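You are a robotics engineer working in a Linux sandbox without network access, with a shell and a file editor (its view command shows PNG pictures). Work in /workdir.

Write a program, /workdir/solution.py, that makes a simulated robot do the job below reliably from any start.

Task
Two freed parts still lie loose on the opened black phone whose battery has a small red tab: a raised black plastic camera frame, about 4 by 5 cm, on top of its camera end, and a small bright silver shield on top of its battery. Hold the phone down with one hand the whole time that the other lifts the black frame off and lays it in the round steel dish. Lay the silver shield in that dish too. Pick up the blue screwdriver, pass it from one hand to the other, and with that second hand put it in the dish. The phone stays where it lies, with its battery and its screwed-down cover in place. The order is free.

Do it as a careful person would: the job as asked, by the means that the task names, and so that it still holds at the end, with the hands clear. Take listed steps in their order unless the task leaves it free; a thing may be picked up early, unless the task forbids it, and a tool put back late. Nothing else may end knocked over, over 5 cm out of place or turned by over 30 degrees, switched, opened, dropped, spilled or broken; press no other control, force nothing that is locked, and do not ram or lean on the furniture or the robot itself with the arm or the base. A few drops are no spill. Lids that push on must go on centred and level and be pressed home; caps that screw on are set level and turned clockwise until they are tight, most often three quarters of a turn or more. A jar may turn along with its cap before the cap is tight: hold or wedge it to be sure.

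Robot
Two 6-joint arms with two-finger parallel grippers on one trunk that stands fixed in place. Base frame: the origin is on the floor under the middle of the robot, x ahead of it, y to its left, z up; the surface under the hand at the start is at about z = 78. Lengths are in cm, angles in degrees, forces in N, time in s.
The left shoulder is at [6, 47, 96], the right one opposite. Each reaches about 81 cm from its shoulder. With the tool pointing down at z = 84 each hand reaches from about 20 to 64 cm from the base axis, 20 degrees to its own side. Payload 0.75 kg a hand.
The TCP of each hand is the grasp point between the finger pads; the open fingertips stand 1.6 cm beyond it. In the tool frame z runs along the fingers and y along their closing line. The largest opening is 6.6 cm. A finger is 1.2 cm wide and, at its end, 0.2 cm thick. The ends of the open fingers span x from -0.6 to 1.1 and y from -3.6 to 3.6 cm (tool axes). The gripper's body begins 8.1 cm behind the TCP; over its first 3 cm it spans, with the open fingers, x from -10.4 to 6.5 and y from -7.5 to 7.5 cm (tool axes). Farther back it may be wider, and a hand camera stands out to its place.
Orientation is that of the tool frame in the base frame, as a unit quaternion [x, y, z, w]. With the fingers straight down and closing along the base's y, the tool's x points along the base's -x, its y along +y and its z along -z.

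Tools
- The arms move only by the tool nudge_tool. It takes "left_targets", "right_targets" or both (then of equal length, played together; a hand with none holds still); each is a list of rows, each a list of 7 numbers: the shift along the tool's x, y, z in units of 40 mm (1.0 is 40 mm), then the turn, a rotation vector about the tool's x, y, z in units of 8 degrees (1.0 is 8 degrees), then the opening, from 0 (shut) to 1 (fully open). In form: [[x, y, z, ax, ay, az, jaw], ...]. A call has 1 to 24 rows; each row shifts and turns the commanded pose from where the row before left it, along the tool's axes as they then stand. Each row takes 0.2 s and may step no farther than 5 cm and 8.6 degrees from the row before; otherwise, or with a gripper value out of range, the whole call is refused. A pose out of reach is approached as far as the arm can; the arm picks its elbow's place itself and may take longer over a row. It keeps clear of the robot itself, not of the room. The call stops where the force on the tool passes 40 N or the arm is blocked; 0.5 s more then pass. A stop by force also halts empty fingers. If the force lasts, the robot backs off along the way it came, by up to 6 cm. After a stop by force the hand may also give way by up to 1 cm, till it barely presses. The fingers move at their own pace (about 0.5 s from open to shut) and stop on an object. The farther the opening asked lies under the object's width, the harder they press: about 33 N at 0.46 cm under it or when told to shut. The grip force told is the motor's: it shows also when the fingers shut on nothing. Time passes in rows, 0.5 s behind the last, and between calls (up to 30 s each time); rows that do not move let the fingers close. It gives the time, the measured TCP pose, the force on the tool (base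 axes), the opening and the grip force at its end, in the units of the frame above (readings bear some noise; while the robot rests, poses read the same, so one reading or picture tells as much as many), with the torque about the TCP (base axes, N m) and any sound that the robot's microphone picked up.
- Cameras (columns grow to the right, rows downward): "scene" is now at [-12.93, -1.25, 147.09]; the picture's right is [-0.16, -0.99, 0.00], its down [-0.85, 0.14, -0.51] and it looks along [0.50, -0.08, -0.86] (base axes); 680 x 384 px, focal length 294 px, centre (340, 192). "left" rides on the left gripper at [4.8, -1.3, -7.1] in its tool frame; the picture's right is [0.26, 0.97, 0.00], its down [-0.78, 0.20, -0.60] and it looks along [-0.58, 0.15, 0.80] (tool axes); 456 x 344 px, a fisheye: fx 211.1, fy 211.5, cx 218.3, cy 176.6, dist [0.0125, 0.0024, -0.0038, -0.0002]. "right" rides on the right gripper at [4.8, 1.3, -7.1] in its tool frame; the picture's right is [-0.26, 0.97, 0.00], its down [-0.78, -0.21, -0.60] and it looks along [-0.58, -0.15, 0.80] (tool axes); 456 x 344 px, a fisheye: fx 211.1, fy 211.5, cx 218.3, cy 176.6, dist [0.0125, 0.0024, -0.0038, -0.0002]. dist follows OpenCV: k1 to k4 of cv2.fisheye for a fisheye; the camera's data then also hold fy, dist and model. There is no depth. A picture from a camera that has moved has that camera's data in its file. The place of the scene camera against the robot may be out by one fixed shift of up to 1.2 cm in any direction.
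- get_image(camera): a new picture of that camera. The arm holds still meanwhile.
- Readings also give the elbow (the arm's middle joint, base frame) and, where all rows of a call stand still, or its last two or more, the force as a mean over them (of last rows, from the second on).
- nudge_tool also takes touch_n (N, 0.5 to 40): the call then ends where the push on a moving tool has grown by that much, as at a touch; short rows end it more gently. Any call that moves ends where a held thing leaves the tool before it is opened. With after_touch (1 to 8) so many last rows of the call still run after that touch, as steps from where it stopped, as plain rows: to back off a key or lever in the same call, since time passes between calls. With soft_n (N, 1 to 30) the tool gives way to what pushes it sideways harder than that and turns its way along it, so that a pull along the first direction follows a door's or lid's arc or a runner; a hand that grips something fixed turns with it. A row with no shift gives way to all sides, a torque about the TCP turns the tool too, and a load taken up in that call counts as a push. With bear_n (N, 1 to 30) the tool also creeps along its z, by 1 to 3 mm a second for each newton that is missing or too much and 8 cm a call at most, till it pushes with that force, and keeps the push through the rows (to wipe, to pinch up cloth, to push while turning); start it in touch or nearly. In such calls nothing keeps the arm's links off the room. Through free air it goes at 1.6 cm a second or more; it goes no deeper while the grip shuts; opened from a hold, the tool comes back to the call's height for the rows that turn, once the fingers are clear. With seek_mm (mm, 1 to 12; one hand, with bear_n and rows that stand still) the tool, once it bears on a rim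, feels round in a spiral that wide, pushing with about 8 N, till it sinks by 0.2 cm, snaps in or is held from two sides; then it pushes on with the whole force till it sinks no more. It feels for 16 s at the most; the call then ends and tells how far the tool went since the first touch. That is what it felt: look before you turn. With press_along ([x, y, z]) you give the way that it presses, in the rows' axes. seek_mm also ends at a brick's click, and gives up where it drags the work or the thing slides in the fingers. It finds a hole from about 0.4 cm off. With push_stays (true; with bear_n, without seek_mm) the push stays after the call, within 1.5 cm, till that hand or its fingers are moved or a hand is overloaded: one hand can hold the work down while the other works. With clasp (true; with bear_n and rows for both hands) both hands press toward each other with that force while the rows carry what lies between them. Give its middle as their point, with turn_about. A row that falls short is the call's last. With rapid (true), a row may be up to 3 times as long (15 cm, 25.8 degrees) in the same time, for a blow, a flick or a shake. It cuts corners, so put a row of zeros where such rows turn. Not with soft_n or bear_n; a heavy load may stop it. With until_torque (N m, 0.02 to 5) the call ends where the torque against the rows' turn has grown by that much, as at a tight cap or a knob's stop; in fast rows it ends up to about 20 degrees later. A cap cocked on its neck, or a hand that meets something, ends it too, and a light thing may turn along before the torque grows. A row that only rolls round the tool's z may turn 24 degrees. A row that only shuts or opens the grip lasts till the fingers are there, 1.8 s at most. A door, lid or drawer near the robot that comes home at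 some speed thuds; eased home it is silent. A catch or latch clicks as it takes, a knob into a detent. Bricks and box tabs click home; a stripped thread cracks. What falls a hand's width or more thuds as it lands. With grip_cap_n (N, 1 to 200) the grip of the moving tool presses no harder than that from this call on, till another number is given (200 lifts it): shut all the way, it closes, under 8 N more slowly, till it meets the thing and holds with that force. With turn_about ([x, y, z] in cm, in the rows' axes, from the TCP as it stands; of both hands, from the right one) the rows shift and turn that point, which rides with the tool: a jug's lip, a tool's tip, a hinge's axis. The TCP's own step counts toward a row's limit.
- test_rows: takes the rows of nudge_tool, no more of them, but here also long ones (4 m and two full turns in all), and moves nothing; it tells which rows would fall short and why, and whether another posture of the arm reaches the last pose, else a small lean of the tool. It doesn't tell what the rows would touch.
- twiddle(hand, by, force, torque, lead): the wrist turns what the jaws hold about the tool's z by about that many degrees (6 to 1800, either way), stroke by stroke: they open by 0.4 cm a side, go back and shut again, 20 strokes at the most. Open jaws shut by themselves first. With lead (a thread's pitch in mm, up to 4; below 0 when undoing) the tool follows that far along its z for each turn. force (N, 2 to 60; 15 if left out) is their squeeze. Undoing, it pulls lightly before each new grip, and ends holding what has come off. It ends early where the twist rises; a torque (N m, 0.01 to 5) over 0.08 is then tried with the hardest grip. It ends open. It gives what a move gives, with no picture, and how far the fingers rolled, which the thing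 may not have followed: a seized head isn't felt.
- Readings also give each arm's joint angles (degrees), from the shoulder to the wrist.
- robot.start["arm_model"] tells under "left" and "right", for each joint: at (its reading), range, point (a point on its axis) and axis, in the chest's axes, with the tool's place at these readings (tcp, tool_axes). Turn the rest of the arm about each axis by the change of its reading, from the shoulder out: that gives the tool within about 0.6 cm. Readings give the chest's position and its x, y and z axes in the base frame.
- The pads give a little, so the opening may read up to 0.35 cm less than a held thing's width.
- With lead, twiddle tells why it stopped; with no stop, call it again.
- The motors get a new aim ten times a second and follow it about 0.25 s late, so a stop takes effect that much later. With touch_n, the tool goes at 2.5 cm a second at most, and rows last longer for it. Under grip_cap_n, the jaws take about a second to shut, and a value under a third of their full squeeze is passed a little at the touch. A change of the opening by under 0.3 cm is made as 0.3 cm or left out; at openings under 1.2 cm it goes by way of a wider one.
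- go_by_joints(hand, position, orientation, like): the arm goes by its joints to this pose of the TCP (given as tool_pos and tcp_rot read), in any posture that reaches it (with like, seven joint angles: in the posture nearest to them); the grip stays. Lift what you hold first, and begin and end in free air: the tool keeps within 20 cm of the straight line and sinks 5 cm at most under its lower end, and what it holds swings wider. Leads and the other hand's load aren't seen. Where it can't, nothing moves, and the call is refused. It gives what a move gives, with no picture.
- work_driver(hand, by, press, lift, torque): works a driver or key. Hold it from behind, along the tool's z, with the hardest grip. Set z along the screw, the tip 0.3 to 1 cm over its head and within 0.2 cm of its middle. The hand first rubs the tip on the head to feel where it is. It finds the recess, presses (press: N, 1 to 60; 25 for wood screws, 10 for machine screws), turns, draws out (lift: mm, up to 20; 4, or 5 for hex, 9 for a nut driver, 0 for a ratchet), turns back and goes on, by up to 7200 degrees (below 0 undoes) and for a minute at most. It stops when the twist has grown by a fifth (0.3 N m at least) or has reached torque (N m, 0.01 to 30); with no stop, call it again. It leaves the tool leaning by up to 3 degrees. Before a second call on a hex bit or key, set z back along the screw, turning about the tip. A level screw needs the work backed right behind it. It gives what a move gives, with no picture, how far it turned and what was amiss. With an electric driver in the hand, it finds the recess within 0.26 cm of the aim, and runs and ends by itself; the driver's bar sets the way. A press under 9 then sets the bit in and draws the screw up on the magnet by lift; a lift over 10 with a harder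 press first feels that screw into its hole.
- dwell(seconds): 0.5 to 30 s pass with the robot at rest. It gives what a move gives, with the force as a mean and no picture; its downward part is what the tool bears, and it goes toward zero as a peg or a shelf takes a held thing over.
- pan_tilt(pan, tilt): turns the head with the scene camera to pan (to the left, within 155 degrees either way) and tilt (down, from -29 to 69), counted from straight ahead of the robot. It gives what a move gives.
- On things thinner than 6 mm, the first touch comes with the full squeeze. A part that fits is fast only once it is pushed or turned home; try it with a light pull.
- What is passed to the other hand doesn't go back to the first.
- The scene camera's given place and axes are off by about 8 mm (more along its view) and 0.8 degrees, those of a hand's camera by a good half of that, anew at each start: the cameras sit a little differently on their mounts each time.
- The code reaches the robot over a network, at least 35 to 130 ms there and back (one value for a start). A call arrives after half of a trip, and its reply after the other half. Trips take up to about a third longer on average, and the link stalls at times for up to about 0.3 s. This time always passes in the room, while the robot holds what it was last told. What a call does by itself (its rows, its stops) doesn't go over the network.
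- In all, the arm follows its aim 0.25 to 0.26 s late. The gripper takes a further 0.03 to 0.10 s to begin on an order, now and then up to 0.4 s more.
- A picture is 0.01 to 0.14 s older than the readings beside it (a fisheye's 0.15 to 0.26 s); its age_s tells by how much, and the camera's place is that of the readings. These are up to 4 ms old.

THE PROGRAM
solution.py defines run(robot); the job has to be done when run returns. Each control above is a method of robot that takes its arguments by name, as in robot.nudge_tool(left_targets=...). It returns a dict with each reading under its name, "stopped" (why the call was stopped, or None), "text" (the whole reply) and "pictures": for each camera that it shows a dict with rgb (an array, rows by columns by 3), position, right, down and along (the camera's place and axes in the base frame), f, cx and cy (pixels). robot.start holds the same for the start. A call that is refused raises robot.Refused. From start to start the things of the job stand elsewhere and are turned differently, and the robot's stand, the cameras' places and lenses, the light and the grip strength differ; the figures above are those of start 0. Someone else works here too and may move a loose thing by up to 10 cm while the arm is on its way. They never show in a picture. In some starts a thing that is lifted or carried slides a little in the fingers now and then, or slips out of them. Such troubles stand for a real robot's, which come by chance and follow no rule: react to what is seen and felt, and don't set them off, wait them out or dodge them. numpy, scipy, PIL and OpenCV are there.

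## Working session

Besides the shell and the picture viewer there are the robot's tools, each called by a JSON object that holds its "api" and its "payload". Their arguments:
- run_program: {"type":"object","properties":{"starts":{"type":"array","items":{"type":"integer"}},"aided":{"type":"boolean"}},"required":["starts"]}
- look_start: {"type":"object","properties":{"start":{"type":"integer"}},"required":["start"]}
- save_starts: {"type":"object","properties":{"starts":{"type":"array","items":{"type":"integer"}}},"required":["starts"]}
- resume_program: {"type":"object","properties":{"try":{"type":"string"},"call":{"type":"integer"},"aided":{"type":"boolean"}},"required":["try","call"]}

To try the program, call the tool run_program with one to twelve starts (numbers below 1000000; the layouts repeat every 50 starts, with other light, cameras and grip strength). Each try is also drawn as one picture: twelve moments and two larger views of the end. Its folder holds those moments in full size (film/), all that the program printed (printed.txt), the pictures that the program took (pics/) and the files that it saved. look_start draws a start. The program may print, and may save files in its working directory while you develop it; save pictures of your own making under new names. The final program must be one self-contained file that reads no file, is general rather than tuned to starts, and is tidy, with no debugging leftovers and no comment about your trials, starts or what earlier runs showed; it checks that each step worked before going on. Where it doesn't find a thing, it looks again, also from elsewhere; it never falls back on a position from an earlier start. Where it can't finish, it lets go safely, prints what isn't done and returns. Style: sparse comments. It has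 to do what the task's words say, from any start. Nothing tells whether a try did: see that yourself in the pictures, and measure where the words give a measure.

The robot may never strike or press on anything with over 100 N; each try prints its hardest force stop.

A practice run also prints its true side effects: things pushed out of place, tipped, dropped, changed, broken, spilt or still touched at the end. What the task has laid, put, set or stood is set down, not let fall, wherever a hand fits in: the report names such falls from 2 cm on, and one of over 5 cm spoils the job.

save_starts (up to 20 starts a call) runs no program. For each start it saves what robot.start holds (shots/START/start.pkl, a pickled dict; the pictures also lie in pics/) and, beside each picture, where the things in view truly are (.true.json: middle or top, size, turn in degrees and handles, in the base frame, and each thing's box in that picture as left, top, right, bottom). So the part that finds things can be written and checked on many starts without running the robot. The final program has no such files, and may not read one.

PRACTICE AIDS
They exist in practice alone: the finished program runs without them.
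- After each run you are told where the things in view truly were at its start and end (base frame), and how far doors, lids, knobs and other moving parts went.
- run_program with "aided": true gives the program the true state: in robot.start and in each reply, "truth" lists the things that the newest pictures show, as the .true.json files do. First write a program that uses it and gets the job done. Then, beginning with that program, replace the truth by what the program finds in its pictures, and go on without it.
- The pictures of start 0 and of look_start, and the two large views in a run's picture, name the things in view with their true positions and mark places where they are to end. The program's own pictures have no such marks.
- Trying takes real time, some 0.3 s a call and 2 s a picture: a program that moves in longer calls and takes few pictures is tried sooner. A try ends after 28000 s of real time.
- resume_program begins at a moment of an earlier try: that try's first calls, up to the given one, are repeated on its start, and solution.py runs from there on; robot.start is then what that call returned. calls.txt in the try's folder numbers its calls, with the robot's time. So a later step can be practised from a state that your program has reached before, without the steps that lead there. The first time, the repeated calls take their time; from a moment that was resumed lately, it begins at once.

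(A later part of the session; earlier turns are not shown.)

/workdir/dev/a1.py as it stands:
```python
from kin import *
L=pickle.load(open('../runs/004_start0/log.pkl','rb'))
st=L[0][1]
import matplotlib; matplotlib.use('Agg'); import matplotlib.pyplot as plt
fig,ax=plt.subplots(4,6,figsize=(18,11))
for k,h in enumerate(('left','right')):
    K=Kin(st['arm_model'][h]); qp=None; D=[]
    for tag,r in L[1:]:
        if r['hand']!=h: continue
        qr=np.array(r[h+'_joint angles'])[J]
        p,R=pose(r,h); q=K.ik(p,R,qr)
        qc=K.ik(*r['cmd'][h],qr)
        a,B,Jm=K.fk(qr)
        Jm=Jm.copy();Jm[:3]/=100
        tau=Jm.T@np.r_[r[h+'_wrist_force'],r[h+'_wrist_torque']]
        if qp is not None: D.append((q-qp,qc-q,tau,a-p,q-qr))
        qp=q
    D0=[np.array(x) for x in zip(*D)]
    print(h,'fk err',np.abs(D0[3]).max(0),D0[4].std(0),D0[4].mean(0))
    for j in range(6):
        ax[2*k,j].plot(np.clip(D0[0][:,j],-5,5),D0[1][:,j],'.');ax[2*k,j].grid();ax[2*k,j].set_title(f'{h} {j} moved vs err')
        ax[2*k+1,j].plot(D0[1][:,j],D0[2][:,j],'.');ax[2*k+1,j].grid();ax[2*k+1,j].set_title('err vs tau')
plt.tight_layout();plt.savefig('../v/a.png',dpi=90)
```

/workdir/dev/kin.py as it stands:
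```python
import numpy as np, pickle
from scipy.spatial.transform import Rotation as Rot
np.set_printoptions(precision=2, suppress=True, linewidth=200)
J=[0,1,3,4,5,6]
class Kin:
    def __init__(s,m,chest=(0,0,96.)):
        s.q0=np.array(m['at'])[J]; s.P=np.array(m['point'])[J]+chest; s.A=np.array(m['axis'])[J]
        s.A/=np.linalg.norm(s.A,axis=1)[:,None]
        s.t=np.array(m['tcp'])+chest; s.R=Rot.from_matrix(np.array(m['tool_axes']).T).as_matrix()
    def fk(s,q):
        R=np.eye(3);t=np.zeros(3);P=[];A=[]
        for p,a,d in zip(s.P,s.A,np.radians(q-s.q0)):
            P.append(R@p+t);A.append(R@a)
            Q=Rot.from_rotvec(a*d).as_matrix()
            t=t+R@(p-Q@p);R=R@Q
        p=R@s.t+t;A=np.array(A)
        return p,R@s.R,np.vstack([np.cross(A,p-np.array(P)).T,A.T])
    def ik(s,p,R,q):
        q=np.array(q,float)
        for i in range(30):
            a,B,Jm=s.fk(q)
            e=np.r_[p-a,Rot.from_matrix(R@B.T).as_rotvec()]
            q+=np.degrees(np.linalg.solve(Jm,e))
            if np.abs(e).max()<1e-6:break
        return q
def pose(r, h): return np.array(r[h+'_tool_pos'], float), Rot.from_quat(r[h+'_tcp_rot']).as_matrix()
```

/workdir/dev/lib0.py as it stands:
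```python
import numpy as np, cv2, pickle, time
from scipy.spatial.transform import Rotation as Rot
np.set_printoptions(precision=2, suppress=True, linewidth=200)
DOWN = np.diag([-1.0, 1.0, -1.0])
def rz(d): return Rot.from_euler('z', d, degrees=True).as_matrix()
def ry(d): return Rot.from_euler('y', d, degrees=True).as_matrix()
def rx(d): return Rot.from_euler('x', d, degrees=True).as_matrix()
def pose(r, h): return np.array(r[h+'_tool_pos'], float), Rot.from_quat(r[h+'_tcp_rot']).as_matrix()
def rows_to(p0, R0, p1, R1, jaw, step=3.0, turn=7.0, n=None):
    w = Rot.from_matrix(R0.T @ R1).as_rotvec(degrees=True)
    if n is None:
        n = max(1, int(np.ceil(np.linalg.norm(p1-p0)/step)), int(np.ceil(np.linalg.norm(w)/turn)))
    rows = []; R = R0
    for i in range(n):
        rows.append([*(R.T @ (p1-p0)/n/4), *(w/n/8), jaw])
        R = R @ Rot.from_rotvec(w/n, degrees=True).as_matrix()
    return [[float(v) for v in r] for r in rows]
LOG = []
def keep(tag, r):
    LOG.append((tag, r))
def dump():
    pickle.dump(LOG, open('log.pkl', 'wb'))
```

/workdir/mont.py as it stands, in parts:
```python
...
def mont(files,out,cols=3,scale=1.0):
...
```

```bash
cd /workdir/dev; cat > plot.py <<'E'
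import numpy as np, cv2
def panel(series,title='',w=300,h=240,line=False):
    im=np.full((h,w,3),255,np.uint8)
    X=np.concatenate([np.asarray(s[0],float) for s in series]);Y=np.concatenate([np.asarray(s[1],float) for s in series])
    x0,x1,y0,y1=X.min(),X.max(),Y.min(),Y.max()
    if x1==x0:x1+=1
    if y1==y0:y1+=1
    f=lambda x,y:(int(40+(x-x0)/(x1-x0)*(w-50)),int(h-20-(y-y0)/(y1-y0)*(h-40)))
    if y0<0<y1: cv2.line(im,f(x0,0),f(x1,0),(200,200,200))
    if x0<0<x1: cv2.line(im,f(0,y0),f(0,y1),(200,200,200))
    for s,c in zip(series,[(200,0,0),(0,0,220),(0,150,0),(0,140,200),(150,0,150),(0,0,0)]*4):
        pts=[f(x,y) for x,y in zip(*s)]
        for p in pts: cv2.circle(im,p,2,c,-1)
        if line: cv2.polylines(im,[np.array(pts)],False,c)
    T=lambda t,p:cv2.putText(im,t,p,0,.4,(0,0,0),1,16)
    T(title,(45,12));T('%.2f'%y1,(0,24));T('%.2f'%y0,(0,h-20));T('%.2f'%x0,(35,h-5));T('%.2f'%x1,(w-45,h-5))
    return im
def grid(ps,cols,out):
    while len(ps)%cols: ps.append(np.zeros_like(ps[0]))
    cv2.imwrite(out,np.vstack([np.hstack(ps[i:i+cols]) for i in range(0,len(ps),cols)]))
E
python3 - <<'E'
s=open('a1.py').read()
s=s.replace("import matplotlib; matplotlib.use('Agg'); import matplotlib.pyplot as plt\nfig,ax=plt.subplots(4,6,figsize=(18,11))","from plot import *\nps=[]")
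s=s[:s.index("    for j in range(6)")]+"""    ps+=[panel([(np.clip(D0[0][:,j],-5,5),D0[1][:,j])],f'{h} {j} moved/err',260,200) for j in range(6)]
    ps+=[panel([(D0[1][:,j],D0[2][:,j])],f'{h} {j} err/tau',260,200) for j in range(6)]
grid(ps,6,'../v/a.png')
"""
open('a1.py','w').write(s)
E
python3 a1.py
```

```text
Traceback (most recent call last):
  File "/workdir/dev/a1.py", line 10, in <module>
    qr=np.array(r[h+'_joint angles'])[J]
                ~^^^^^^^^^^^^^^^^^^^
KeyError: 'left_joint angles'
```

View /workdir/v/a.png

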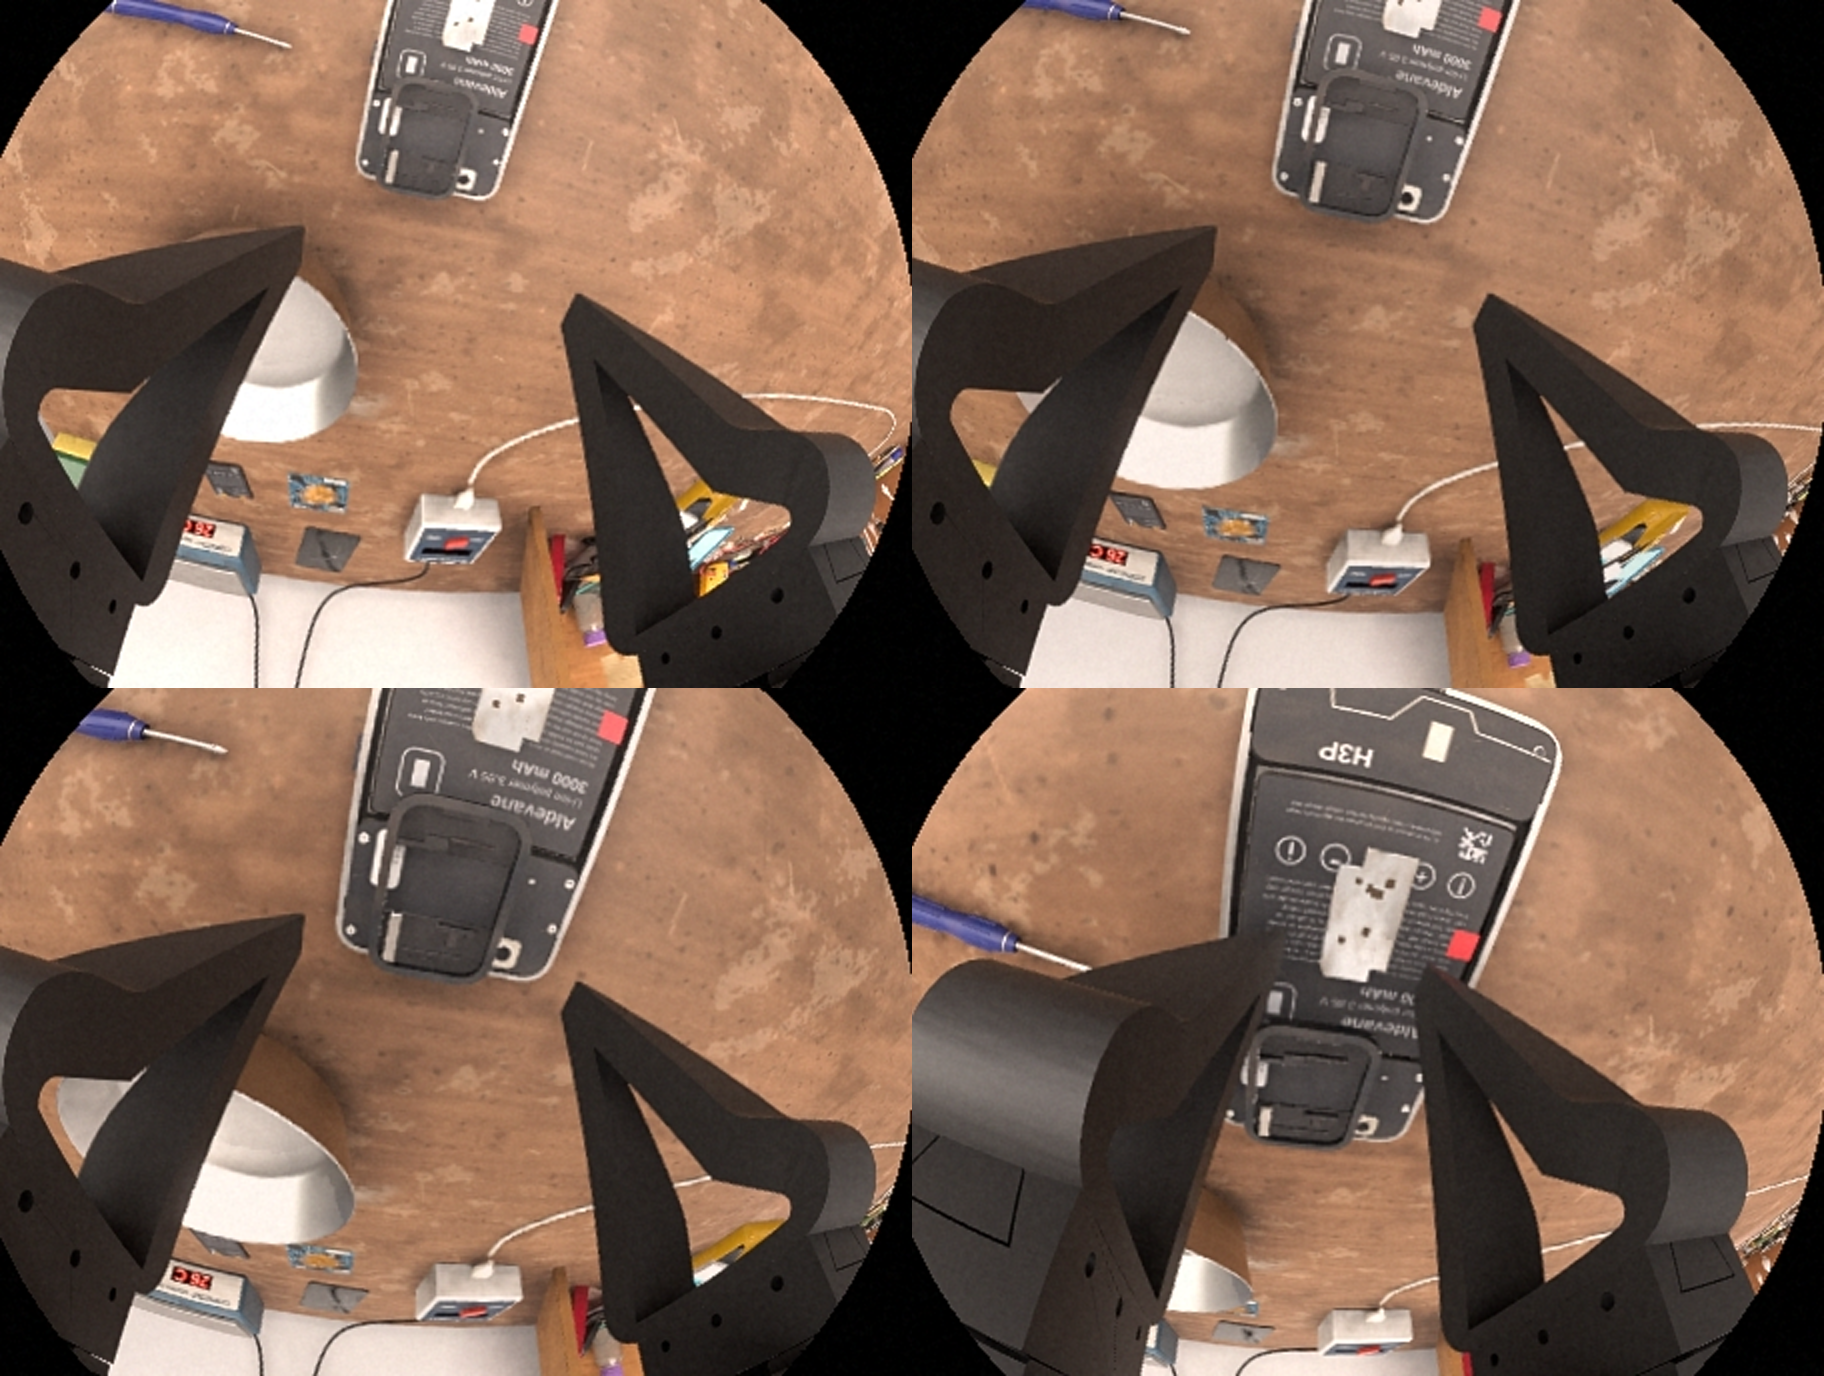

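```bash
cd /workdir/dev; sed -i "s/if r\['hand'\]!=h: continue/if r['hand']!=h or h+'_tool_pos' not in r: continue/" a1.py; rm ../v/a.png; python3 a1.py; python3 -c "
import pickle
L=pickle.load(open('../runs/004_start0/log.pkl','rb'))
print(L[2][1].keys(), {k:v for k,v in L[2][1]['pictures']['left'].items() if k!='rgb'})"
```

```text
left fk err [0.04 0.06 0.07] [0.04 0.04 0.05 0.06 0.06 0.08] [ 0.    0.01  0.   -0.01 -0.01  0.01]
right fk err [0.06 0.07 0.07] [0.04 0.05 0.07 0.06 0.08 0.08] [-0.01 -0.    0.01  0.01  0.02 -0.02]
dict_keys(['stopped', 'text', 'taken', 'truth', 'pictures', 'cmd', 'hand']) {'position': array([ 32.95,   9.01, 105.3 ]), 'right': array([-0.2559,  0.9667,  0.0086]), 'down': array([0.7784, 0.2008, 0.5947]), 'along': array([ 0.5732,  0.1589, -0.8039]), 'f': 211.1, 'cx': 218.3, 'cy': 176.6, 'fy': 211.5, 'dist': array([ 0.0125,  0.0024, -0.0038, -0.0002]), 'model': 'fisheye', 'age_s': 0.2}
```

View /workdir/v/a.png

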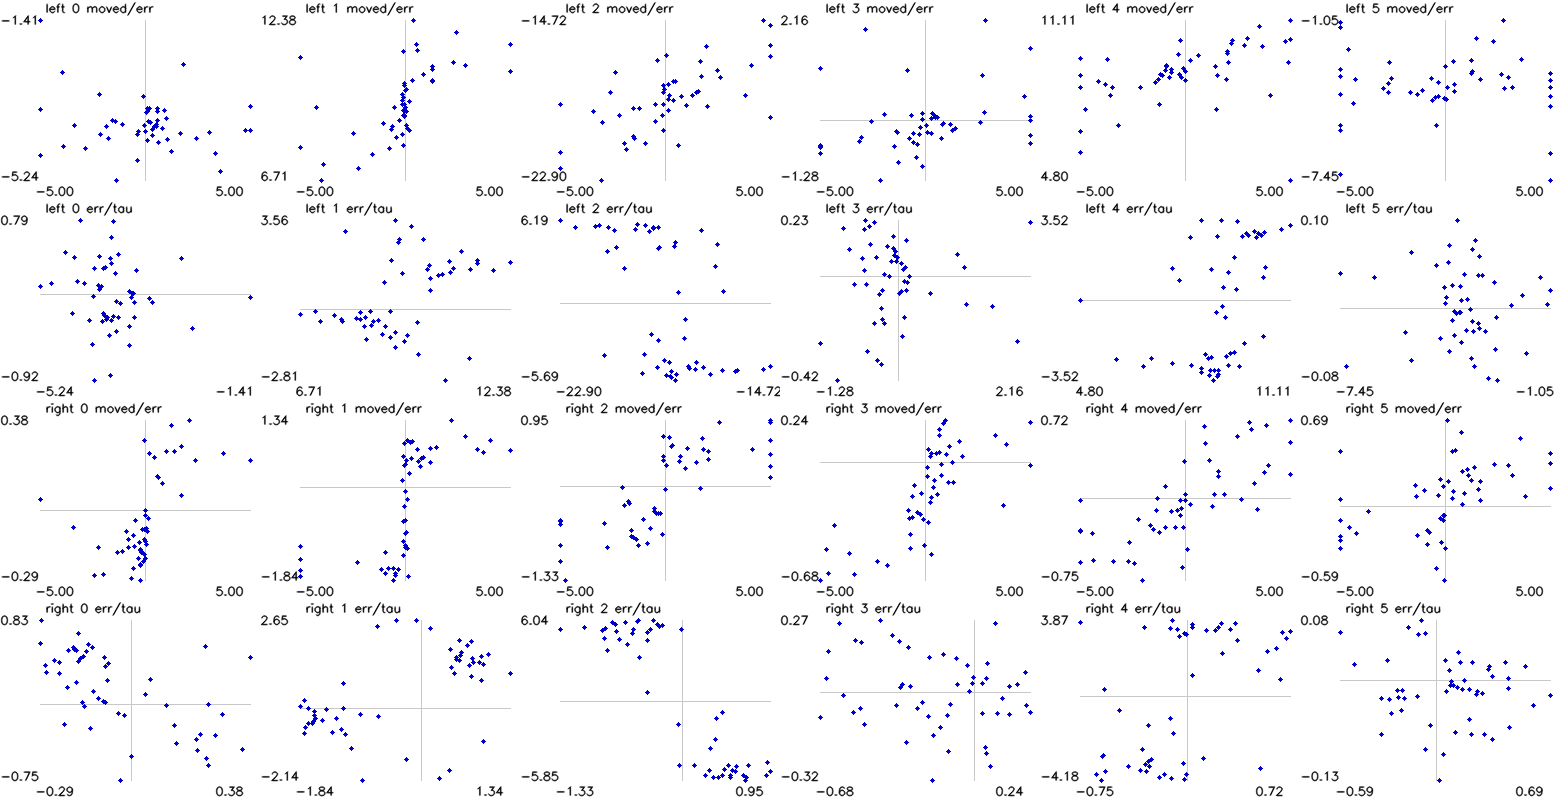

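```bash
cd /workdir/dev; cat > a2.py <<'E'
from kin import *
L=pickle.load(open('../runs/004_start0/log.pkl','rb'))
st=L[0][1]
for tag,r in L[1:16]:
    h=r['hand']
    if h in r['pictures']:
        pic=r['pictures'][h]; p,R=r['cmd'][h]
        print(tag,'cam-cmdcam',pic['position']-(p+R@[4.8,-1.3,-7.1]), pic['along'], R@[-0.58,0.15,0.80])
    else: print(tag,pose(r,h)[0]-r['cmd'][h][0], r['text'].split('\n')[-1])
h='right';K=Kin(st['arm_model'][h]);qp=None
for tag,r in L[1:]:
    if r['hand']!=h: continue
    qr=np.array(r[h+'_joint angles'])[J]
    p,R=pose(r,h); q=K.ik(p,R,qr); qc=K.ik(*r['cmd'][h],qr)
    if qp is not None: print('dqc',qc-qcp,'dq',q-qp,'err',qc-q)
    qp=q;qcp=qc
E
python3 a2.py | head -52; cat ../runs/004_start0/calls.txt | head -30 | tr '\n' ';'
```

```text
away [ 0.08  0.37 -0.42] head pan, tilt: [-9.2, 59.4]
a cam-cmdcam [-0.25  0.31  0.2 ] [ 0.57  0.16 -0.8 ] [ 0.58  0.15 -0.8 ]
b cam-cmdcam [-0.24  0.3   0.18] [ 0.57  0.16 -0.8 ] [ 0.58  0.15 -0.8 ]
c cam-cmdcam [ 0.1  -0.16  0.86] [ 0.58  0.15 -0.8 ] [ 0.58  0.15 -0.8 ]
d cam-cmdcam [ 0.23 -0.07  0.77] [ 0.58  0.14 -0.8 ] [ 0.58  0.15 -0.8 ]
e cam-cmdcam [-0.01  0.09 -1.13] [ 0.57  0.17 -0.81] [ 0.58  0.15 -0.8 ]
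f cam-cmdcam [-0.06  0.06 -0.7 ] [ 0.57  0.16 -0.8 ] [ 0.58  0.15 -0.8 ]
g cam-cmdcam [-0.26  0.05  0.18] [-0.15  0.58 -0.8 ] [-0.15  0.58 -0.8 ]
h cam-cmdcam [0.04 0.19 0.15] [ 0.1   0.16 -0.98] [ 0.1   0.15 -0.98]
i cam-cmdcam [ 0.11  0.19 -0.86] [ 0.9   0.17 -0.41] [ 0.9   0.15 -0.4 ]
j cam-cmdcam [-0.22  0.3   0.16] [ 0.58  0.16 -0.8 ] [ 0.58  0.15 -0.8 ]
k cam-cmdcam [-6.5   2.69 -1.28] [ 0.57  0.16 -0.8 ] [ 0.58  0.15 -0.8 ]
l [-6.38  2.47 -1.84] head pan, tilt: [-9.2, 59.4]
rand [-6.61  2.9  -0.98] head pan, tilt: [-9.2, 59.4]
rand [-6.49  2.46 -1.84] head pan, tilt: [-9.2, 59.4]
dqc [  8.46  34.19 -18.03   0.01 -16.16   8.45] dq [  8.    32.24 -16.97   0.33 -16.07   8.06] err [ 0.21  0.73 -0.54 -0.53 -0.3   0.15]
dqc [-0.21  0.14 -0.26  0.03  0.36  0.68] dq [ 0.02  0.3  -0.49 -0.02  0.02  0.14] err [-0.02  0.57 -0.31 -0.48  0.04  0.69]
dqc [-0.76  0.92 -1.91  0.07  1.86  1.18] dq [-0.54  0.9  -1.95 -0.08  1.86  1.67] err [-0.24  0.6  -0.27 -0.33  0.04  0.2 ]
dqc [ 0.14 -1.69  2.84  0.71 -1.94 -0.53] dq [ 0.02  0.11  2.08  0.33 -1.65  0.01] err [-0.13 -1.21  0.49  0.05 -0.25 -0.34]
dqc [ 0.15 -0.19  0.4   0.17 -0.46 -0.09] dq [ 0.03 -0.06  0.32  0.15 -0.44 -0.14] err [-0.   -1.35  0.57  0.07 -0.27 -0.29]
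dqc [ 0.12 -0.58  0.57 -0.4  -0.12 -0.33] dq [ 0.16 -0.3   0.71 -0.15 -0.23 -0.02] err [-0.04 -1.62  0.43 -0.18 -0.16 -0.59]
dqc [-0.06  0.45 -0.46  0.31 -0.16 -0.42] dq [-0.01  0.01  0.01  0.33 -0.05 -0.81] err [-0.08 -1.18 -0.05 -0.2  -0.27 -0.2 ]
dqc [ 1.89  1.65 -1.26  0.46  4.07  0.07] dq [ 1.75  0.01 -0.7   0.41  3.17 -0.06] err [ 0.06  0.46 -0.6  -0.15  0.63 -0.07]
dqc [-0.06 -0.06 -0.27 -0.52 -0.41 -0.03] dq [ 0.08 -0.04 -0.52 -0.38  0.27 -0.03] err [-0.08  0.44 -0.35 -0.29 -0.06 -0.07]
dqc [-0.05  0.19 -0.36 -0.5  -0.4   0.17] dq [-0.    0.08 -0.33 -0.59 -0.34 -0.05] err [-0.12  0.54 -0.38 -0.2  -0.12  0.16]
dqc [ 2.64 -2.91  6.85 -5.05 -4.81  3.2 ] dq [ 2.14 -0.54  5.52 -4.6  -4.35  3.03] err [ 0.38 -1.84  0.95 -0.64 -0.57  0.32]
dqc [-0.76 -1.92  3.76  2.42 -4.14 -7.57] dq [-0.21 -2.26  4.18  1.66 -4.39 -6.91] err [-0.17 -1.49  0.52  0.12 -0.33 -0.34]
dqc [-0.29  0.75 -2.04  0.65  1.75  1.79] dq [-0.23 -0.08 -1.04  0.78  1.39  1.24] err [-0.23 -0.67 -0.47 -0.01  0.04  0.21]
dqc [ 1.15 -0.45  1.44  1.08 -3.33  1.5 ] dq [ 0.82  0.03  0.38  1.03 -2.7   1.67] err [ 0.11 -1.15  0.59  0.05 -0.59  0.04]
dqc [ 1.88  5.05 -8.6  -4.71  8.18  3.88] dq [ 1.72  2.89 -6.94 -4.3   6.87  3.85] err [ 0.27  1.01 -1.07 -0.36  0.72  0.08]
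dqc [-1.19  0.16 -0.87  1.09  0.53 -1.02] dq [-0.76  0.64 -1.73  0.67  1.33 -0.73] err [-0.16  0.53 -0.22  0.06 -0.07 -0.21]
dqc [ 1.42  3.91 -6.77 -0.69  4.1  -0.11] dq [ 1.02  3.75 -6.5  -0.5   3.78 -0.22] err [ 0.24  0.69 -0.49 -0.14  0.24 -0.1 ]
dqc [-3.73 -1.52  1.15  1.12 -1.76 -5.13] dq [-3.41  0.06 -0.07  1.1  -1.2  -5.28] err [-0.07 -0.88  0.72 -0.12 -0.32  0.05]
dqc [ 1.68  0.82 -1.51  1.37  2.16  0.29] dq [ 1.25  0.01 -0.4   1.36  1.6   0.14] err [ 0.35 -0.08 -0.38 -0.11  0.24  0.2 ]
dqc [-0.87 -0.55  0.67  0.41 -0.61  0.33] dq [-0.31  0.02 -0.08  0.26  0.11  0.42] err [-0.2  -0.65  0.37  0.03 -0.48  0.12]
dqc [-0.73 -1.55  2.12  1.27 -2.51  0.81] dq [-0.81 -0.45  1.79  1.3  -2.39  0.48] err [-0.12 -1.75  0.69 -0.   -0.6   0.45]
dqc [-0.25 -0.65  1.14  0.02 -0.85  0.92] dq [-0.24 -0.8   1.49  0.1  -1.35  0.77] err [-0.14 -1.6   0.34 -0.08 -0.11  0.59]
dqc [ 1.76 -1.13  0.89 -0.85 -1.21  2.84] dq [ 1.38 -1.1   0.98 -0.61 -1.32  3.19] err [ 0.24 -1.64  0.25 -0.32 -0.    0.25]
dqc [-1.48 -0.98  2.11  1.03 -0.25 -1.5 ] dq [-1.06 -0.91  1.84  0.79 -0.23 -1.43] err [-0.17 -1.7   0.52 -0.08 -0.02  0.17]
dqc [-0.47  1.71 -2.65 -1.13  3.07 -0.17] dq [-0.54 -0.13 -1.28 -0.71  2.48 -0.22] err [-0.1   0.15 -0.85 -0.5   0.57  0.22]
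dqc [ 2.74  0.9   0.25 -4.71  1.04  5.85] dq [ 2.42  0.11 -0.22 -4.71  0.95  5.72] err [ 0.21  0.94 -0.38 -0.5   0.66  0.34]
dqc [-2.44  1.33 -1.85  1.74 -0.34 -1.63] dq [-1.96  1.48 -1.5   1.15 -0.02 -1.37] err [-0.27  0.79 -0.73  0.09  0.34  0.08]
dqc [-0.22 -0.9   1.11  0.78 -0.59 -0.97] dq [-0.2   0.12  0.07  0.68 -0.15 -0.39] err [-0.29 -0.23  0.31  0.19 -0.1  -0.5 ]
dqc [-0.64 -0.89  1.29  0.93 -1.12 -1.05] dq [-0.64 -0.06  1.05  0.9  -0.95 -1.31] err [-0.29 -1.06  0.55  0.22 -0.27 -0.23]
dqc [-1.19 -1.1   1.94 -0.18 -2.14 -0.91] dq [-1.3  -0.55  2.09  0.27 -2.22 -0.84] err [-0.18 -1.62  0.39 -0.23 -0.19 -0.3 ]
dqc [-0.22 -0.57  0.51  0.57 -0.58 -0.53] dq [-0.23 -0.48  0.2   0.45 -0.13 -0.96] err [-0.16 -1.71  0.7  -0.11 -0.64  0.13]
dqc [ 0.09 -6.05 10.39  0.96 -8.12 -7.48] dq [ 0.07 -6.33 10.64  0.7  -8.47 -7.11] err [-0.14 -1.43  0.46  0.15 -0.3  -0.24]
dqc [-0.09  1.04 -2.08  0.44  1.78  1.1 ] dq [-0.05 -0.02 -0.81  0.54  0.98  0.84] err [-0.18 -0.37 -0.81  0.05  0.5   0.02]
dqc [-0.01  0.91 -1.48  0.04  1.01  1.35] dq [ 0.01 -0.06 -1.58  0.13  1.16  1.08] err [-0.2   0.61 -0.71 -0.03  0.35  0.29]
dqc [-0.16  0.73 -2.68  1.87  3.08  2.38] dq [-0.18  0.57 -2.87  1.8   3.3   2.34] err [-0.18  0.76 -0.53  0.03  0.13  0.34]
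dqc [ 0.91  0.93 -1.48  0.37 -2.9  -0.57] dq [ 0.59  1.19 -2.    0.59 -2.01 -0.32] err [ 0.14  0.51 -0.01 -0.18 -0.75  0.09]
dqc [-0.12 -2.12  3.54 -3.82 -2.29 -0.26] dq [ 0.11  0.15  2.61 -3.36 -2.63 -0.05] err [-0.09 -1.76  0.91 -0.65 -0.41 -0.11]
1 1.8 s nudge_tool;2 3.6 s nudge_tool;3 3.7 s get_image;4 4.9 s nudge_tool;5 5.0 s get_image;6 5.9 s nudge_tool;7 6.0 s get_image;8 7.0 s nudge_tool;9 7.1 s get_image;10 8.1 s nudge_tool;11 8.2 s get_image;12 9.5 s nudge_tool;13 9.6 s get_image;14 12.8 s nudge_tool;15 12.9 s get_image;16 16.3 s nudge_tool;17 16.4 s get_image;18 19.1 s nudge_tool;19 19.1 s get_image;20 20.7 s nudge_tool;21 20.8 s get_image;22 21.9 s nudge_tool;23 21.9 s get_image;24 24.6 s nudge_tool;25 26.0 s nudge_tool;26 26.8 s nudge_tool;27 27.7 s nudge_tool;28 28.5 s nudge_tool;29 29.3 s nudge_tool;30 30.1 s nudge_tool;
```

```bash
cd /workdir/dev; cat > cam.py <<'E'
import numpy as np, cv2
from scipy.spatial.transform import Rotation as Rot
class Cam:
    def __init__(s,pic,pos=None,R=None):
        s.pic=pic; s.rgb=pic['rgb']
        s.pos=np.array(pic['position'],float) if pos is None else pos
        s.R=Rot.from_matrix(np.array([pic['right'],pic['down'],pic['along']]).T).as_matrix() if R is None else R
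        s.f=np.array([pic['f'],pic.get('fy',pic['f'])]); s.c=np.array([pic['cx'],pic['cy']]); s.k=pic.get('dist') if pic.get('model')=='fisheye' else None
    def moved(s,pos,R): return Cam(s.pic,pos,R)
    def project(s,P):
        Q=(np.asarray(P,float)-s.pos)@s.R
        if s.k is None: return Q[...,:2]/Q[...,2:]*s.f+s.c
        r=np.hypot(Q[...,0],Q[...,1])+1e-9; t=np.arctan2(r,Q[...,2]); u=t*t; k=s.k
        return Q[...,:2]*(t*(1+u*(k[0]+u*(k[1]+u*(k[2]+u*k[3]))))/r)[...,None]*s.f+s.c
    def rays(s,uv):
        m=(np.asarray(uv,float)-s.c)/s.f
        if s.k is None: d=np.concatenate([m,np.ones_like(m[...,:1])],-1); d/=np.linalg.norm(d,axis=-1,keepdims=True)
        else:
            r=np.linalg.norm(m,axis=-1)+1e-9; t=r.copy(); k=s.k
            for _ in range(6): u=t*t; t=r/(1+u*(k[0]+u*(k[1]+u*(k[2]+u*k[3]))))
            d=np.concatenate([m*(np.sin(t)/r)[...,None],np.cos(t)[...,None]],-1)
        return d@s.R.T
    def on_plane(s,uv,z):
        d=s.rays(uv); return s.pos+d*((z-s.pos[2])/d[...,2])[...,None]
    def ortho(s,cx,cy,z,hx,hy,res,img=None):
        X,Y=np.meshgrid(cx+np.arange(-hx,hx+1e-6,res),cy-np.arange(-hy,hy+1e-6,res))
        uv=s.project(np.stack([X,Y,np.full_like(X,z)],-1)).astype(np.float32)
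        return cv2.remap(s.rgb if img is None else img,uv[...,0],uv[...,1],cv2.INTER_CUBIC)
E
cat > a3.py <<'E'
from cam import *; import pickle,sys; sys.path.append('..'); from mont import mont
L=pickle.load(open('../runs/004_start0/log.pkl','rb'))
ims=[]
for tag,r in L[1:14]:
    if 'left' in r['pictures']:
        c=Cam(r['pictures']['left']); o=c.ortho(36,10,78.7,10,6,.04)[...,::-1].copy()
        cv2.rectangle(o,(int(2.7/.04),int(2.4/.04)),(int(17.3/.04),int(9.6/.04)),(0,255,0)); cv2.putText(o,tag,(5,20),0,.8,(0,0,255),2)
        ims.append(o)
mont(ims[:9],'../v/a.png',3)
E
rm ../v/a.png; python3 a3.py
```

```text
(no output)
```

View /workdir/v/a.png

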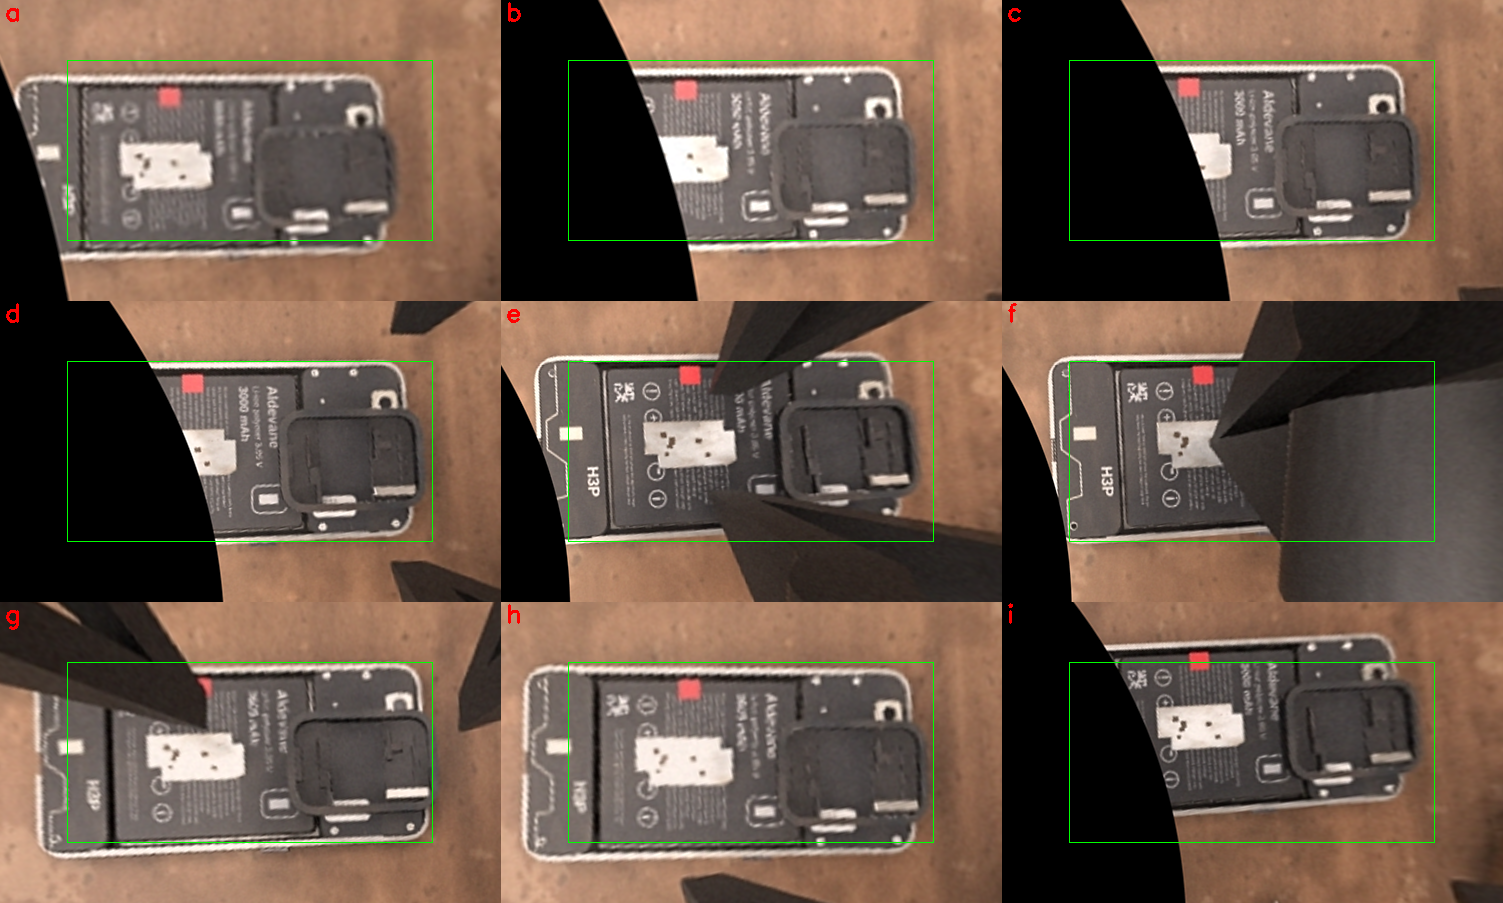

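```bash
cd /workdir; cat > dev/e3.py <<'E'
def run(robot):
    r = robot.start
    keep('start', r)
    cmd = {h: pose(r, h) for h in ('left', 'right')}
    T = {t['name']: np.array(t['centre']) for t in r['truth']}
    ph = T['opened phone']
    def go(h, p, R, jaw, tag='', pic=False, **k):
        nonlocal r
        p = np.array(p, float)
        rows = rows_to(*cmd[h], p, R, jaw) + [[0,0,0,0,0,0,jaw]]*2
        r = robot.nudge_tool(**{h+'_targets': rows}, **k)
        cmd[h] = (p, R)
        if np.linalg.norm(pose(r,h)[0]-p)>2: print(tag, r['text'])
        if pic: r['pictures'] = robot.get_image(camera=h)['pictures']
        r['cmd'] = dict(cmd); r['hand'] = h
        keep(tag, r)
    go('right', [28, -28, 105], DOWN, 1, 'away')
    for h, s in (('left', 1), ('right', -1)):
        for jaw in (1, .75, .5, .25, 0):
            go(h, [28, ph[1]+s*22, 90], ry(15)@DOWN, jaw, 'jaw', True)
        for d, yaw, tilt in (([-4,0,14],0,0), ([-2,0,9],0,0), ([-2,0,5],0,0), ([2,0,5],0,0), ([-4,0,5],0,-15), ([-1,0,7],-s*45,0), ([0,0,7],-s*90,0), ([-2,0,7],-s*50,-25), ([-4,0,7],s*30,0)):
            go(h, ph+d, rz(yaw)@ry(tilt)@DOWN, 1, 'phone', True)
        go(h, [28, s*30, 105], DOWN, 1, 'away')
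    dump()
E
cat dev/lib0.py dev/e3.py > solution.py
```

```text
(no output)
```

{"api": "run_program", "payload": {"starts": [2,4,9], "aided": true}}

```text
start 2: the program ran to its end; ended at 67 s after 59 calls; force stops 0; side effects: none; picture: runs/005_start2/film.png
truly, at the start (base frame, cm): opened phone middle [36.0, 0.0, 78.4], turned -90.0 degrees; camera frame middle [40.9, -0.5, 78.9], turned -90.0 degrees; steel parts dish middle [57.2, -5.3, 80.1], turned -56.0 degrees; shield can middle [34.5, 0.0, 78.8], turned -90.0 degrees; blue screwdriver middle [30.7, -21.1, 78.5], turned 146.0 degrees; phone battery middle [35.1, 0.0, 78.5], turned -90.0 degrees; board cover middle [41.1, 0.0, 78.6], turned -90.0 degrees; small plastic cup middle [70.5, -21.0, 80.0], turned -90.0 degrees
truly, at the end (base frame, cm): opened phone middle [36.0, 0.0, 78.4], turned -90.0 degrees; camera frame middle [40.9, -0.5, 78.9], turned -90.0 degrees; steel parts dish middle [57.2, -5.3, 80.1], turned -56.0 degrees; shield can middle [34.5, 0.0, 78.8], turned -90.0 degrees; blue screwdriver middle [30.7, -21.1, 78.5], turned 146.0 degrees; phone battery middle [35.1, 0.0, 78.5], turned -90.0 degrees; board cover middle [41.1, 0.0, 78.6], turned -90.0 degrees
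truly, parts that move: charger switch turns from -9 (shut) to 9 (open) degrees: -9 at the start, -9 to -9 on the way, -9 at the end; phone power button slides from 0 (shut) to 1 (open) mm: -0 at the start, -0 to -0 on the way, -0 at the end

start 4: the program ran to its end; ended at 64 s after 59 calls; force stops 0; side effects: none; picture: runs/005_start4/film.png
truly, at the start (base frame, cm): opened phone middle [36.0, 5.0, 78.4], turned -90.0 degrees; camera frame middle [40.9, 4.5, 78.9], turned -90.0 degrees; steel parts dish middle [56.4, -1.9, 80.1], turned -16.0 degrees; shield can middle [34.5, 5.0, 78.8], turned -90.0 degrees; blue screwdriver middle [33.7, -11.7, 78.5], turned -11.0 degrees; phone battery middle [35.1, 5.0, 78.5], turned -90.0 degrees; board cover middle [41.1, 5.0, 78.6], turned -90.0 degrees
truly, at the end (base frame, cm): opened phone middle [36.0, 5.0, 78.4], turned -90.0 degrees; camera frame middle [40.9, 4.5, 78.9], turned -90.0 degrees; steel parts dish middle [56.4, -1.9, 80.1], turned -16.0 degrees; shield can middle [34.5, 5.0, 78.8], turned -90.0 degrees; blue screwdriver middle [33.7, -11.7, 78.5], turned -11.0 degrees; phone battery middle [35.1, 5.0, 78.5], turned -90.0 degrees; board cover middle [41.1, 5.0, 78.6], turned -90.0 degrees
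truly, parts that move: charger switch turns from -9 (shut) to 9 (open) degrees: -9 at the start, -9 to -9 on the way, -9 at the end; phone power button slides from 0 (shut) to 1 (open) mm: -0 at the start, -0 to -0 on the way, -0 at the end
4.32, 0.15]
left_wrist_torque: [-0.04, -0.14, 0.04]
left_grip_width: 6.59
left_grasp_force: 0.0
left_joint angles: [37.4, -15.0, 0.0, 108.3, 0.2, 87.0, 37.5]
left_elbow: [4.39, 48.2, 126.51]
right_tool_pos: [30.13, 4.53, 81.59]
right_tcp_rot: [-0.002, 0.992, -0.013, 0.125]
right_wrist_force: [10.4, 28.6, -5.6]
right_mean force: [9.75, 26.26, -5.11]
right_wrist_torque: [-0.3, 0.19, -0.09]
right_grip_width: 6.59
right_grasp_force: 0.0
right_joint angles: [69.8, 50.7, 0.0, 57.7, -15.0, 68.7, 74.7]
right_elbow: [15.29, -21.69, 110.4]
right joints allow a turn about the tool's z of: [100.0, -250.0]
chest position: [-0.01, 0.0, 96.01]
chest axes: [[1.0, 0.0, 0.0], [0.0, 1.0, 0.0], [0.0, 0.0, 1.0]]
head pan, tilt: [1.2, 55.8]
phone time: 51.4
left_tool_pos: [28.05, 30.04, 104.86]
left_tcp_rot: [-0.002, 1.0, 0.0, -0.003]
left_wrist_force: [4.9, -4.4, -0.4]
left_mean force: [4.73, -4.01, -0.36]
left_wrist_torque: [-0.02, -0.1, 0.02]
left_grip_width: 6.59
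left_grasp_force: 0.1
left_joint angles: [37.4, -15.1, 0.0, 108.3, 0.2, 87.0, 37.5]
left_elbow: [4.39, 48.2, 126.51]
right_tool_pos: [33.03, 4.97, 85.78]
right_tcp_rot: [-0.382, 0.924, 0.0, 0.003]
right_wrist_force: [-16.2, -29.4, -1.7]
right_mean force: [-14.99, -28.28, -1.47]
right_wrist_torque: [0.24, -0.23, -0.04]
right_grip_width: 6.59
right_grasp_force: 0.0
right_joint angles: [62.6, 57.8, 0.0, 34.6, -0.2, 87.5, 17.7]
right_elbow: [19.21, -21.71, 107.0]
right joints allow a turn about the tool's z of: [150.0, -190.0]
chest position: [-0.01, 0.0, 96.01]
chest axes: [[1.0, 0.0, 0.0], [0.0, 1.0, 0.0], [0.0, 0.0, 1.0]]
head pan, tilt: [1.2, 55.8]
phone time: 56.2
left_tool_pos: [28.05, 30.07, 104.89]
left_tcp_rot: [-0.002, 1.0, 0.0, -0.002]
left_wrist_force: [3.9, -3.1, -0.2]
left_mean force: [4.17, -3.35, -0.24]
left_wrist_torque: [0.01, -0.17, 0.08]
left_grip_width: 6.59
left_grasp_force: 0.1
left_joint angles: [37.4, -15.1, 0.0, 108.3, 0.2, 87.1, 37.5]
left_elbow: [4.3, 48.31, 126.5]
right_tool_pos: [32.2, 4.66, 83.66]
right_tcp_rot: [-0.415, 0.888, 0.081, 0.184]
right_wrist_force: [10.2, 19.7, -4.8]
right_mean force: [9.88, 19.61, -4.99]
right_wrist_torque: [-0.26, 0.18, -0.07]
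right_grip_width: 6.59
right_grasp_force: 0.0
right_joint angles: [65.3, 39.1, 0.0, 77.6, -9.7, 41.4, 21.2]
right_elbow: [15.81, -25.6, 115.49]
right joints allow a turn about the tool's z of: [150.0, -190.0]
chest position: [-0.01, 0.0, 96.01]
chest axes: [[1.0, 0.0, 0.0], [0.0, 1.0, 0.0], [0.0, 0.0, 1.0]]
head pan, tilt: [1.2, 55.8]

start 9: the program ran to its end; ended at 68 s after 59 calls; force stops 0; side effects: none; picture: runs/005_start9/film.png
truly, at the start (base frame, cm): opened phone middle [36.0, 5.0, 78.4], turned -90.0 degrees; camera frame middle [40.9, 4.5, 78.9], turned -90.0 degrees; steel parts dish middle [55.9, 2.1, 80.1], turned -39.0 degrees; shield can middle [34.5, 5.0, 78.8], turned -90.0 degrees; blue screwdriver middle [34.7, -10.1, 78.5], turned -94.0 degrees; phone battery middle [35.1, 5.0, 78.5], turned -90.0 degrees; board cover middle [41.1, 5.0, 78.6], turned -90.0 degrees; small plastic cup middle [70.5, -16.0, 80.0], turned -90.0 degrees
truly, at the end (base frame, cm): opened phone middle [36.0, 5.0, 78.4], turned -90.0 degrees; camera frame middle [40.9, 4.5, 78.9], turned -90.0 degrees; steel parts dish middle [55.9, 2.1, 80.1], turned -39.0 degrees; shield can middle [34.5, 5.0, 78.8], turned -90.0 degrees; blue screwdriver middle [34.7, -10.1, 78.5], turned -94.0 degrees; phone battery middle [35.1, 5.0, 78.5], turned -90.0 degrees; board cover middle [41.1, 5.0, 78.6], turned -90.0 degrees
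truly, parts that move: charger switch turns from -9 (shut) to 9 (open) degrees: -9 at the start, -9 to -9 on the way, -9 at the end; phone power button slides from 0 (shut) to 1 (open) mm: -0 at the start, -0 to -0 on the way, -0 at the end
joint angles: [37.3, -15.2, 0.0, 108.4, 0.4, 87.0, 37.1]
left_elbow: [4.3, 48.31, 126.5]
right_tool_pos: [36.49, 5.42, 86.51]
right_tcp_rot: [0.001, 1.0, 0.023, 0.013]
right_wrist_force: [-16.8, -27.7, 10.6]
right_wrist_torque: [0.22, -0.08, -0.04]
right_grip_width: 6.61
right_grasp_force: 0.0
right_joint angles: [59.8, 66.6, 0.0, 15.8, 0.1, 94.7, 59.8]
right_elbow: [20.99, -21.21, 102.5]
right hand out of reach, approached as far as the arm can: row 2 (row 2: joint 2 at its end (1 is at the shoulder); short by 1.6 cm and 0.0 degrees)
right joints allow a turn about the tool's z of: [110.0, -230.0]
chest position: [-0.02, -0.0, 96.0]
chest axes: [[1.0, 0.0, 0.0], [0.0, 1.0, 0.0], [0.0, 0.0, 1.0]]
head pan, tilt: [14.2, 56.2]
phone time: 52.3
left_tool_pos: [28.02, 30.09, 104.9]
left_tcp_rot: [0.001, 1.0, -0.002, -0.004]
left_wrist_force: [2.1, -1.8, -1.1]
left_mean force: [1.82, -2.14, -0.82]
left_wrist_torque: [0.0, -0.14, 0.02]
left_grip_width: 6.61
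left_grasp_force: 0.0
left_joint angles: [37.2, -15.2, 0.0, 108.4, 0.4, 87.0, 37.1]
left_elbow: [4.3, 48.31, 126.5]
right_tool_pos: [30.5, 4.58, 81.89]
right_tcp_rot: [-0.002, 0.992, -0.008, 0.126]
right_wrist_force: [10.3, 26.3, -3.8]
right_mean force: [9.85, 25.08, -4.06]
right_wrist_torque: [-0.28, 0.18, -0.1]
right_grip_width: 6.61
right_grasp_force: 0.0
right_joint angles: [69.4, 50.5, 0.0, 57.6, -14.9, 68.4, 74.2]
right_elbow: [15.5, -21.81, 110.5]
right joints allow a turn about the tool's z of: [100.0, -250.0]
chest position: [-0.02, -0.0, 96.0]
chest axes: [[1.0, 0.0, 0.0], [0.0, 1.0, 0.0], [0.0, 0.0, 1.0]]
head pan, tilt: [14.2, 56.2]
phone time: 60.0
left_tool_pos: [28.04, 30.08, 104.94]
left_tcp_rot: [0.0, 1.0, -0.003, -0.003]
left_wrist_force: [2.1, -1.5, -0.6]
left_mean force: [1.95, -1.92, -0.07]
left_wrist_torque: [-0.04, -0.13, 0.02]
left_grip_width: 6.61
left_grasp_force: 0.0
left_joint angles: [37.2, -15.3, 0.0, 108.4, 0.4, 87.1, 37.1]
left_elbow: [4.3, 48.31, 126.5]
right_tool_pos: [32.5, 4.65, 83.87]
right_tcp_rot: [-0.416, 0.886, 0.083, 0.188]
right_wrist_force: [5.9, 12.3, -6.7]
right_mean force: [9.16, 18.71, -4.59]
right_wrist_torque: [0.23, -0.16, 0.1]
right_grip_width: 6.61
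right_grasp_force: 0.1
right_joint angles: [65.1, 38.9, 0.0, 77.8, -9.8, 40.9, 20.9]
right_elbow: [15.9, -25.72, 115.6]
right joints allow a turn about the tool's z of: [150.0, -190.0]
chest position: [-0.02, -0.0, 96.0]
chest axes: [[1.0, 0.0, 0.0], [0.0, 1.0, 0.0], [0.0, 0.0, 1.0]]
head pan, tilt: [14.2, 56.2]
```

```bash
cd /workdir/dev; cat > a4.py <<'E'
from cam import *; import pickle,sys; sys.path.append('..'); from mont import mont
L=pickle.load(open('../runs/005_start2/log.pkl','rb'))
ims=[]
for tag,r in L:
    if tag=='jaw' and r['hand']=='left':
        print(r['left_grip_width'])
        ims.append(((r['pictures']['left']['rgb'][...,::-1]/255.)**.55*255).astype(np.uint8))
mont([ims[0],ims[2],ims[3],ims[4]],'../v/a.png',2,2)
E
rm ../v/a.png; python3 a4.py
```

```text
6.59
5.0
3.29
1.7
0.0
```

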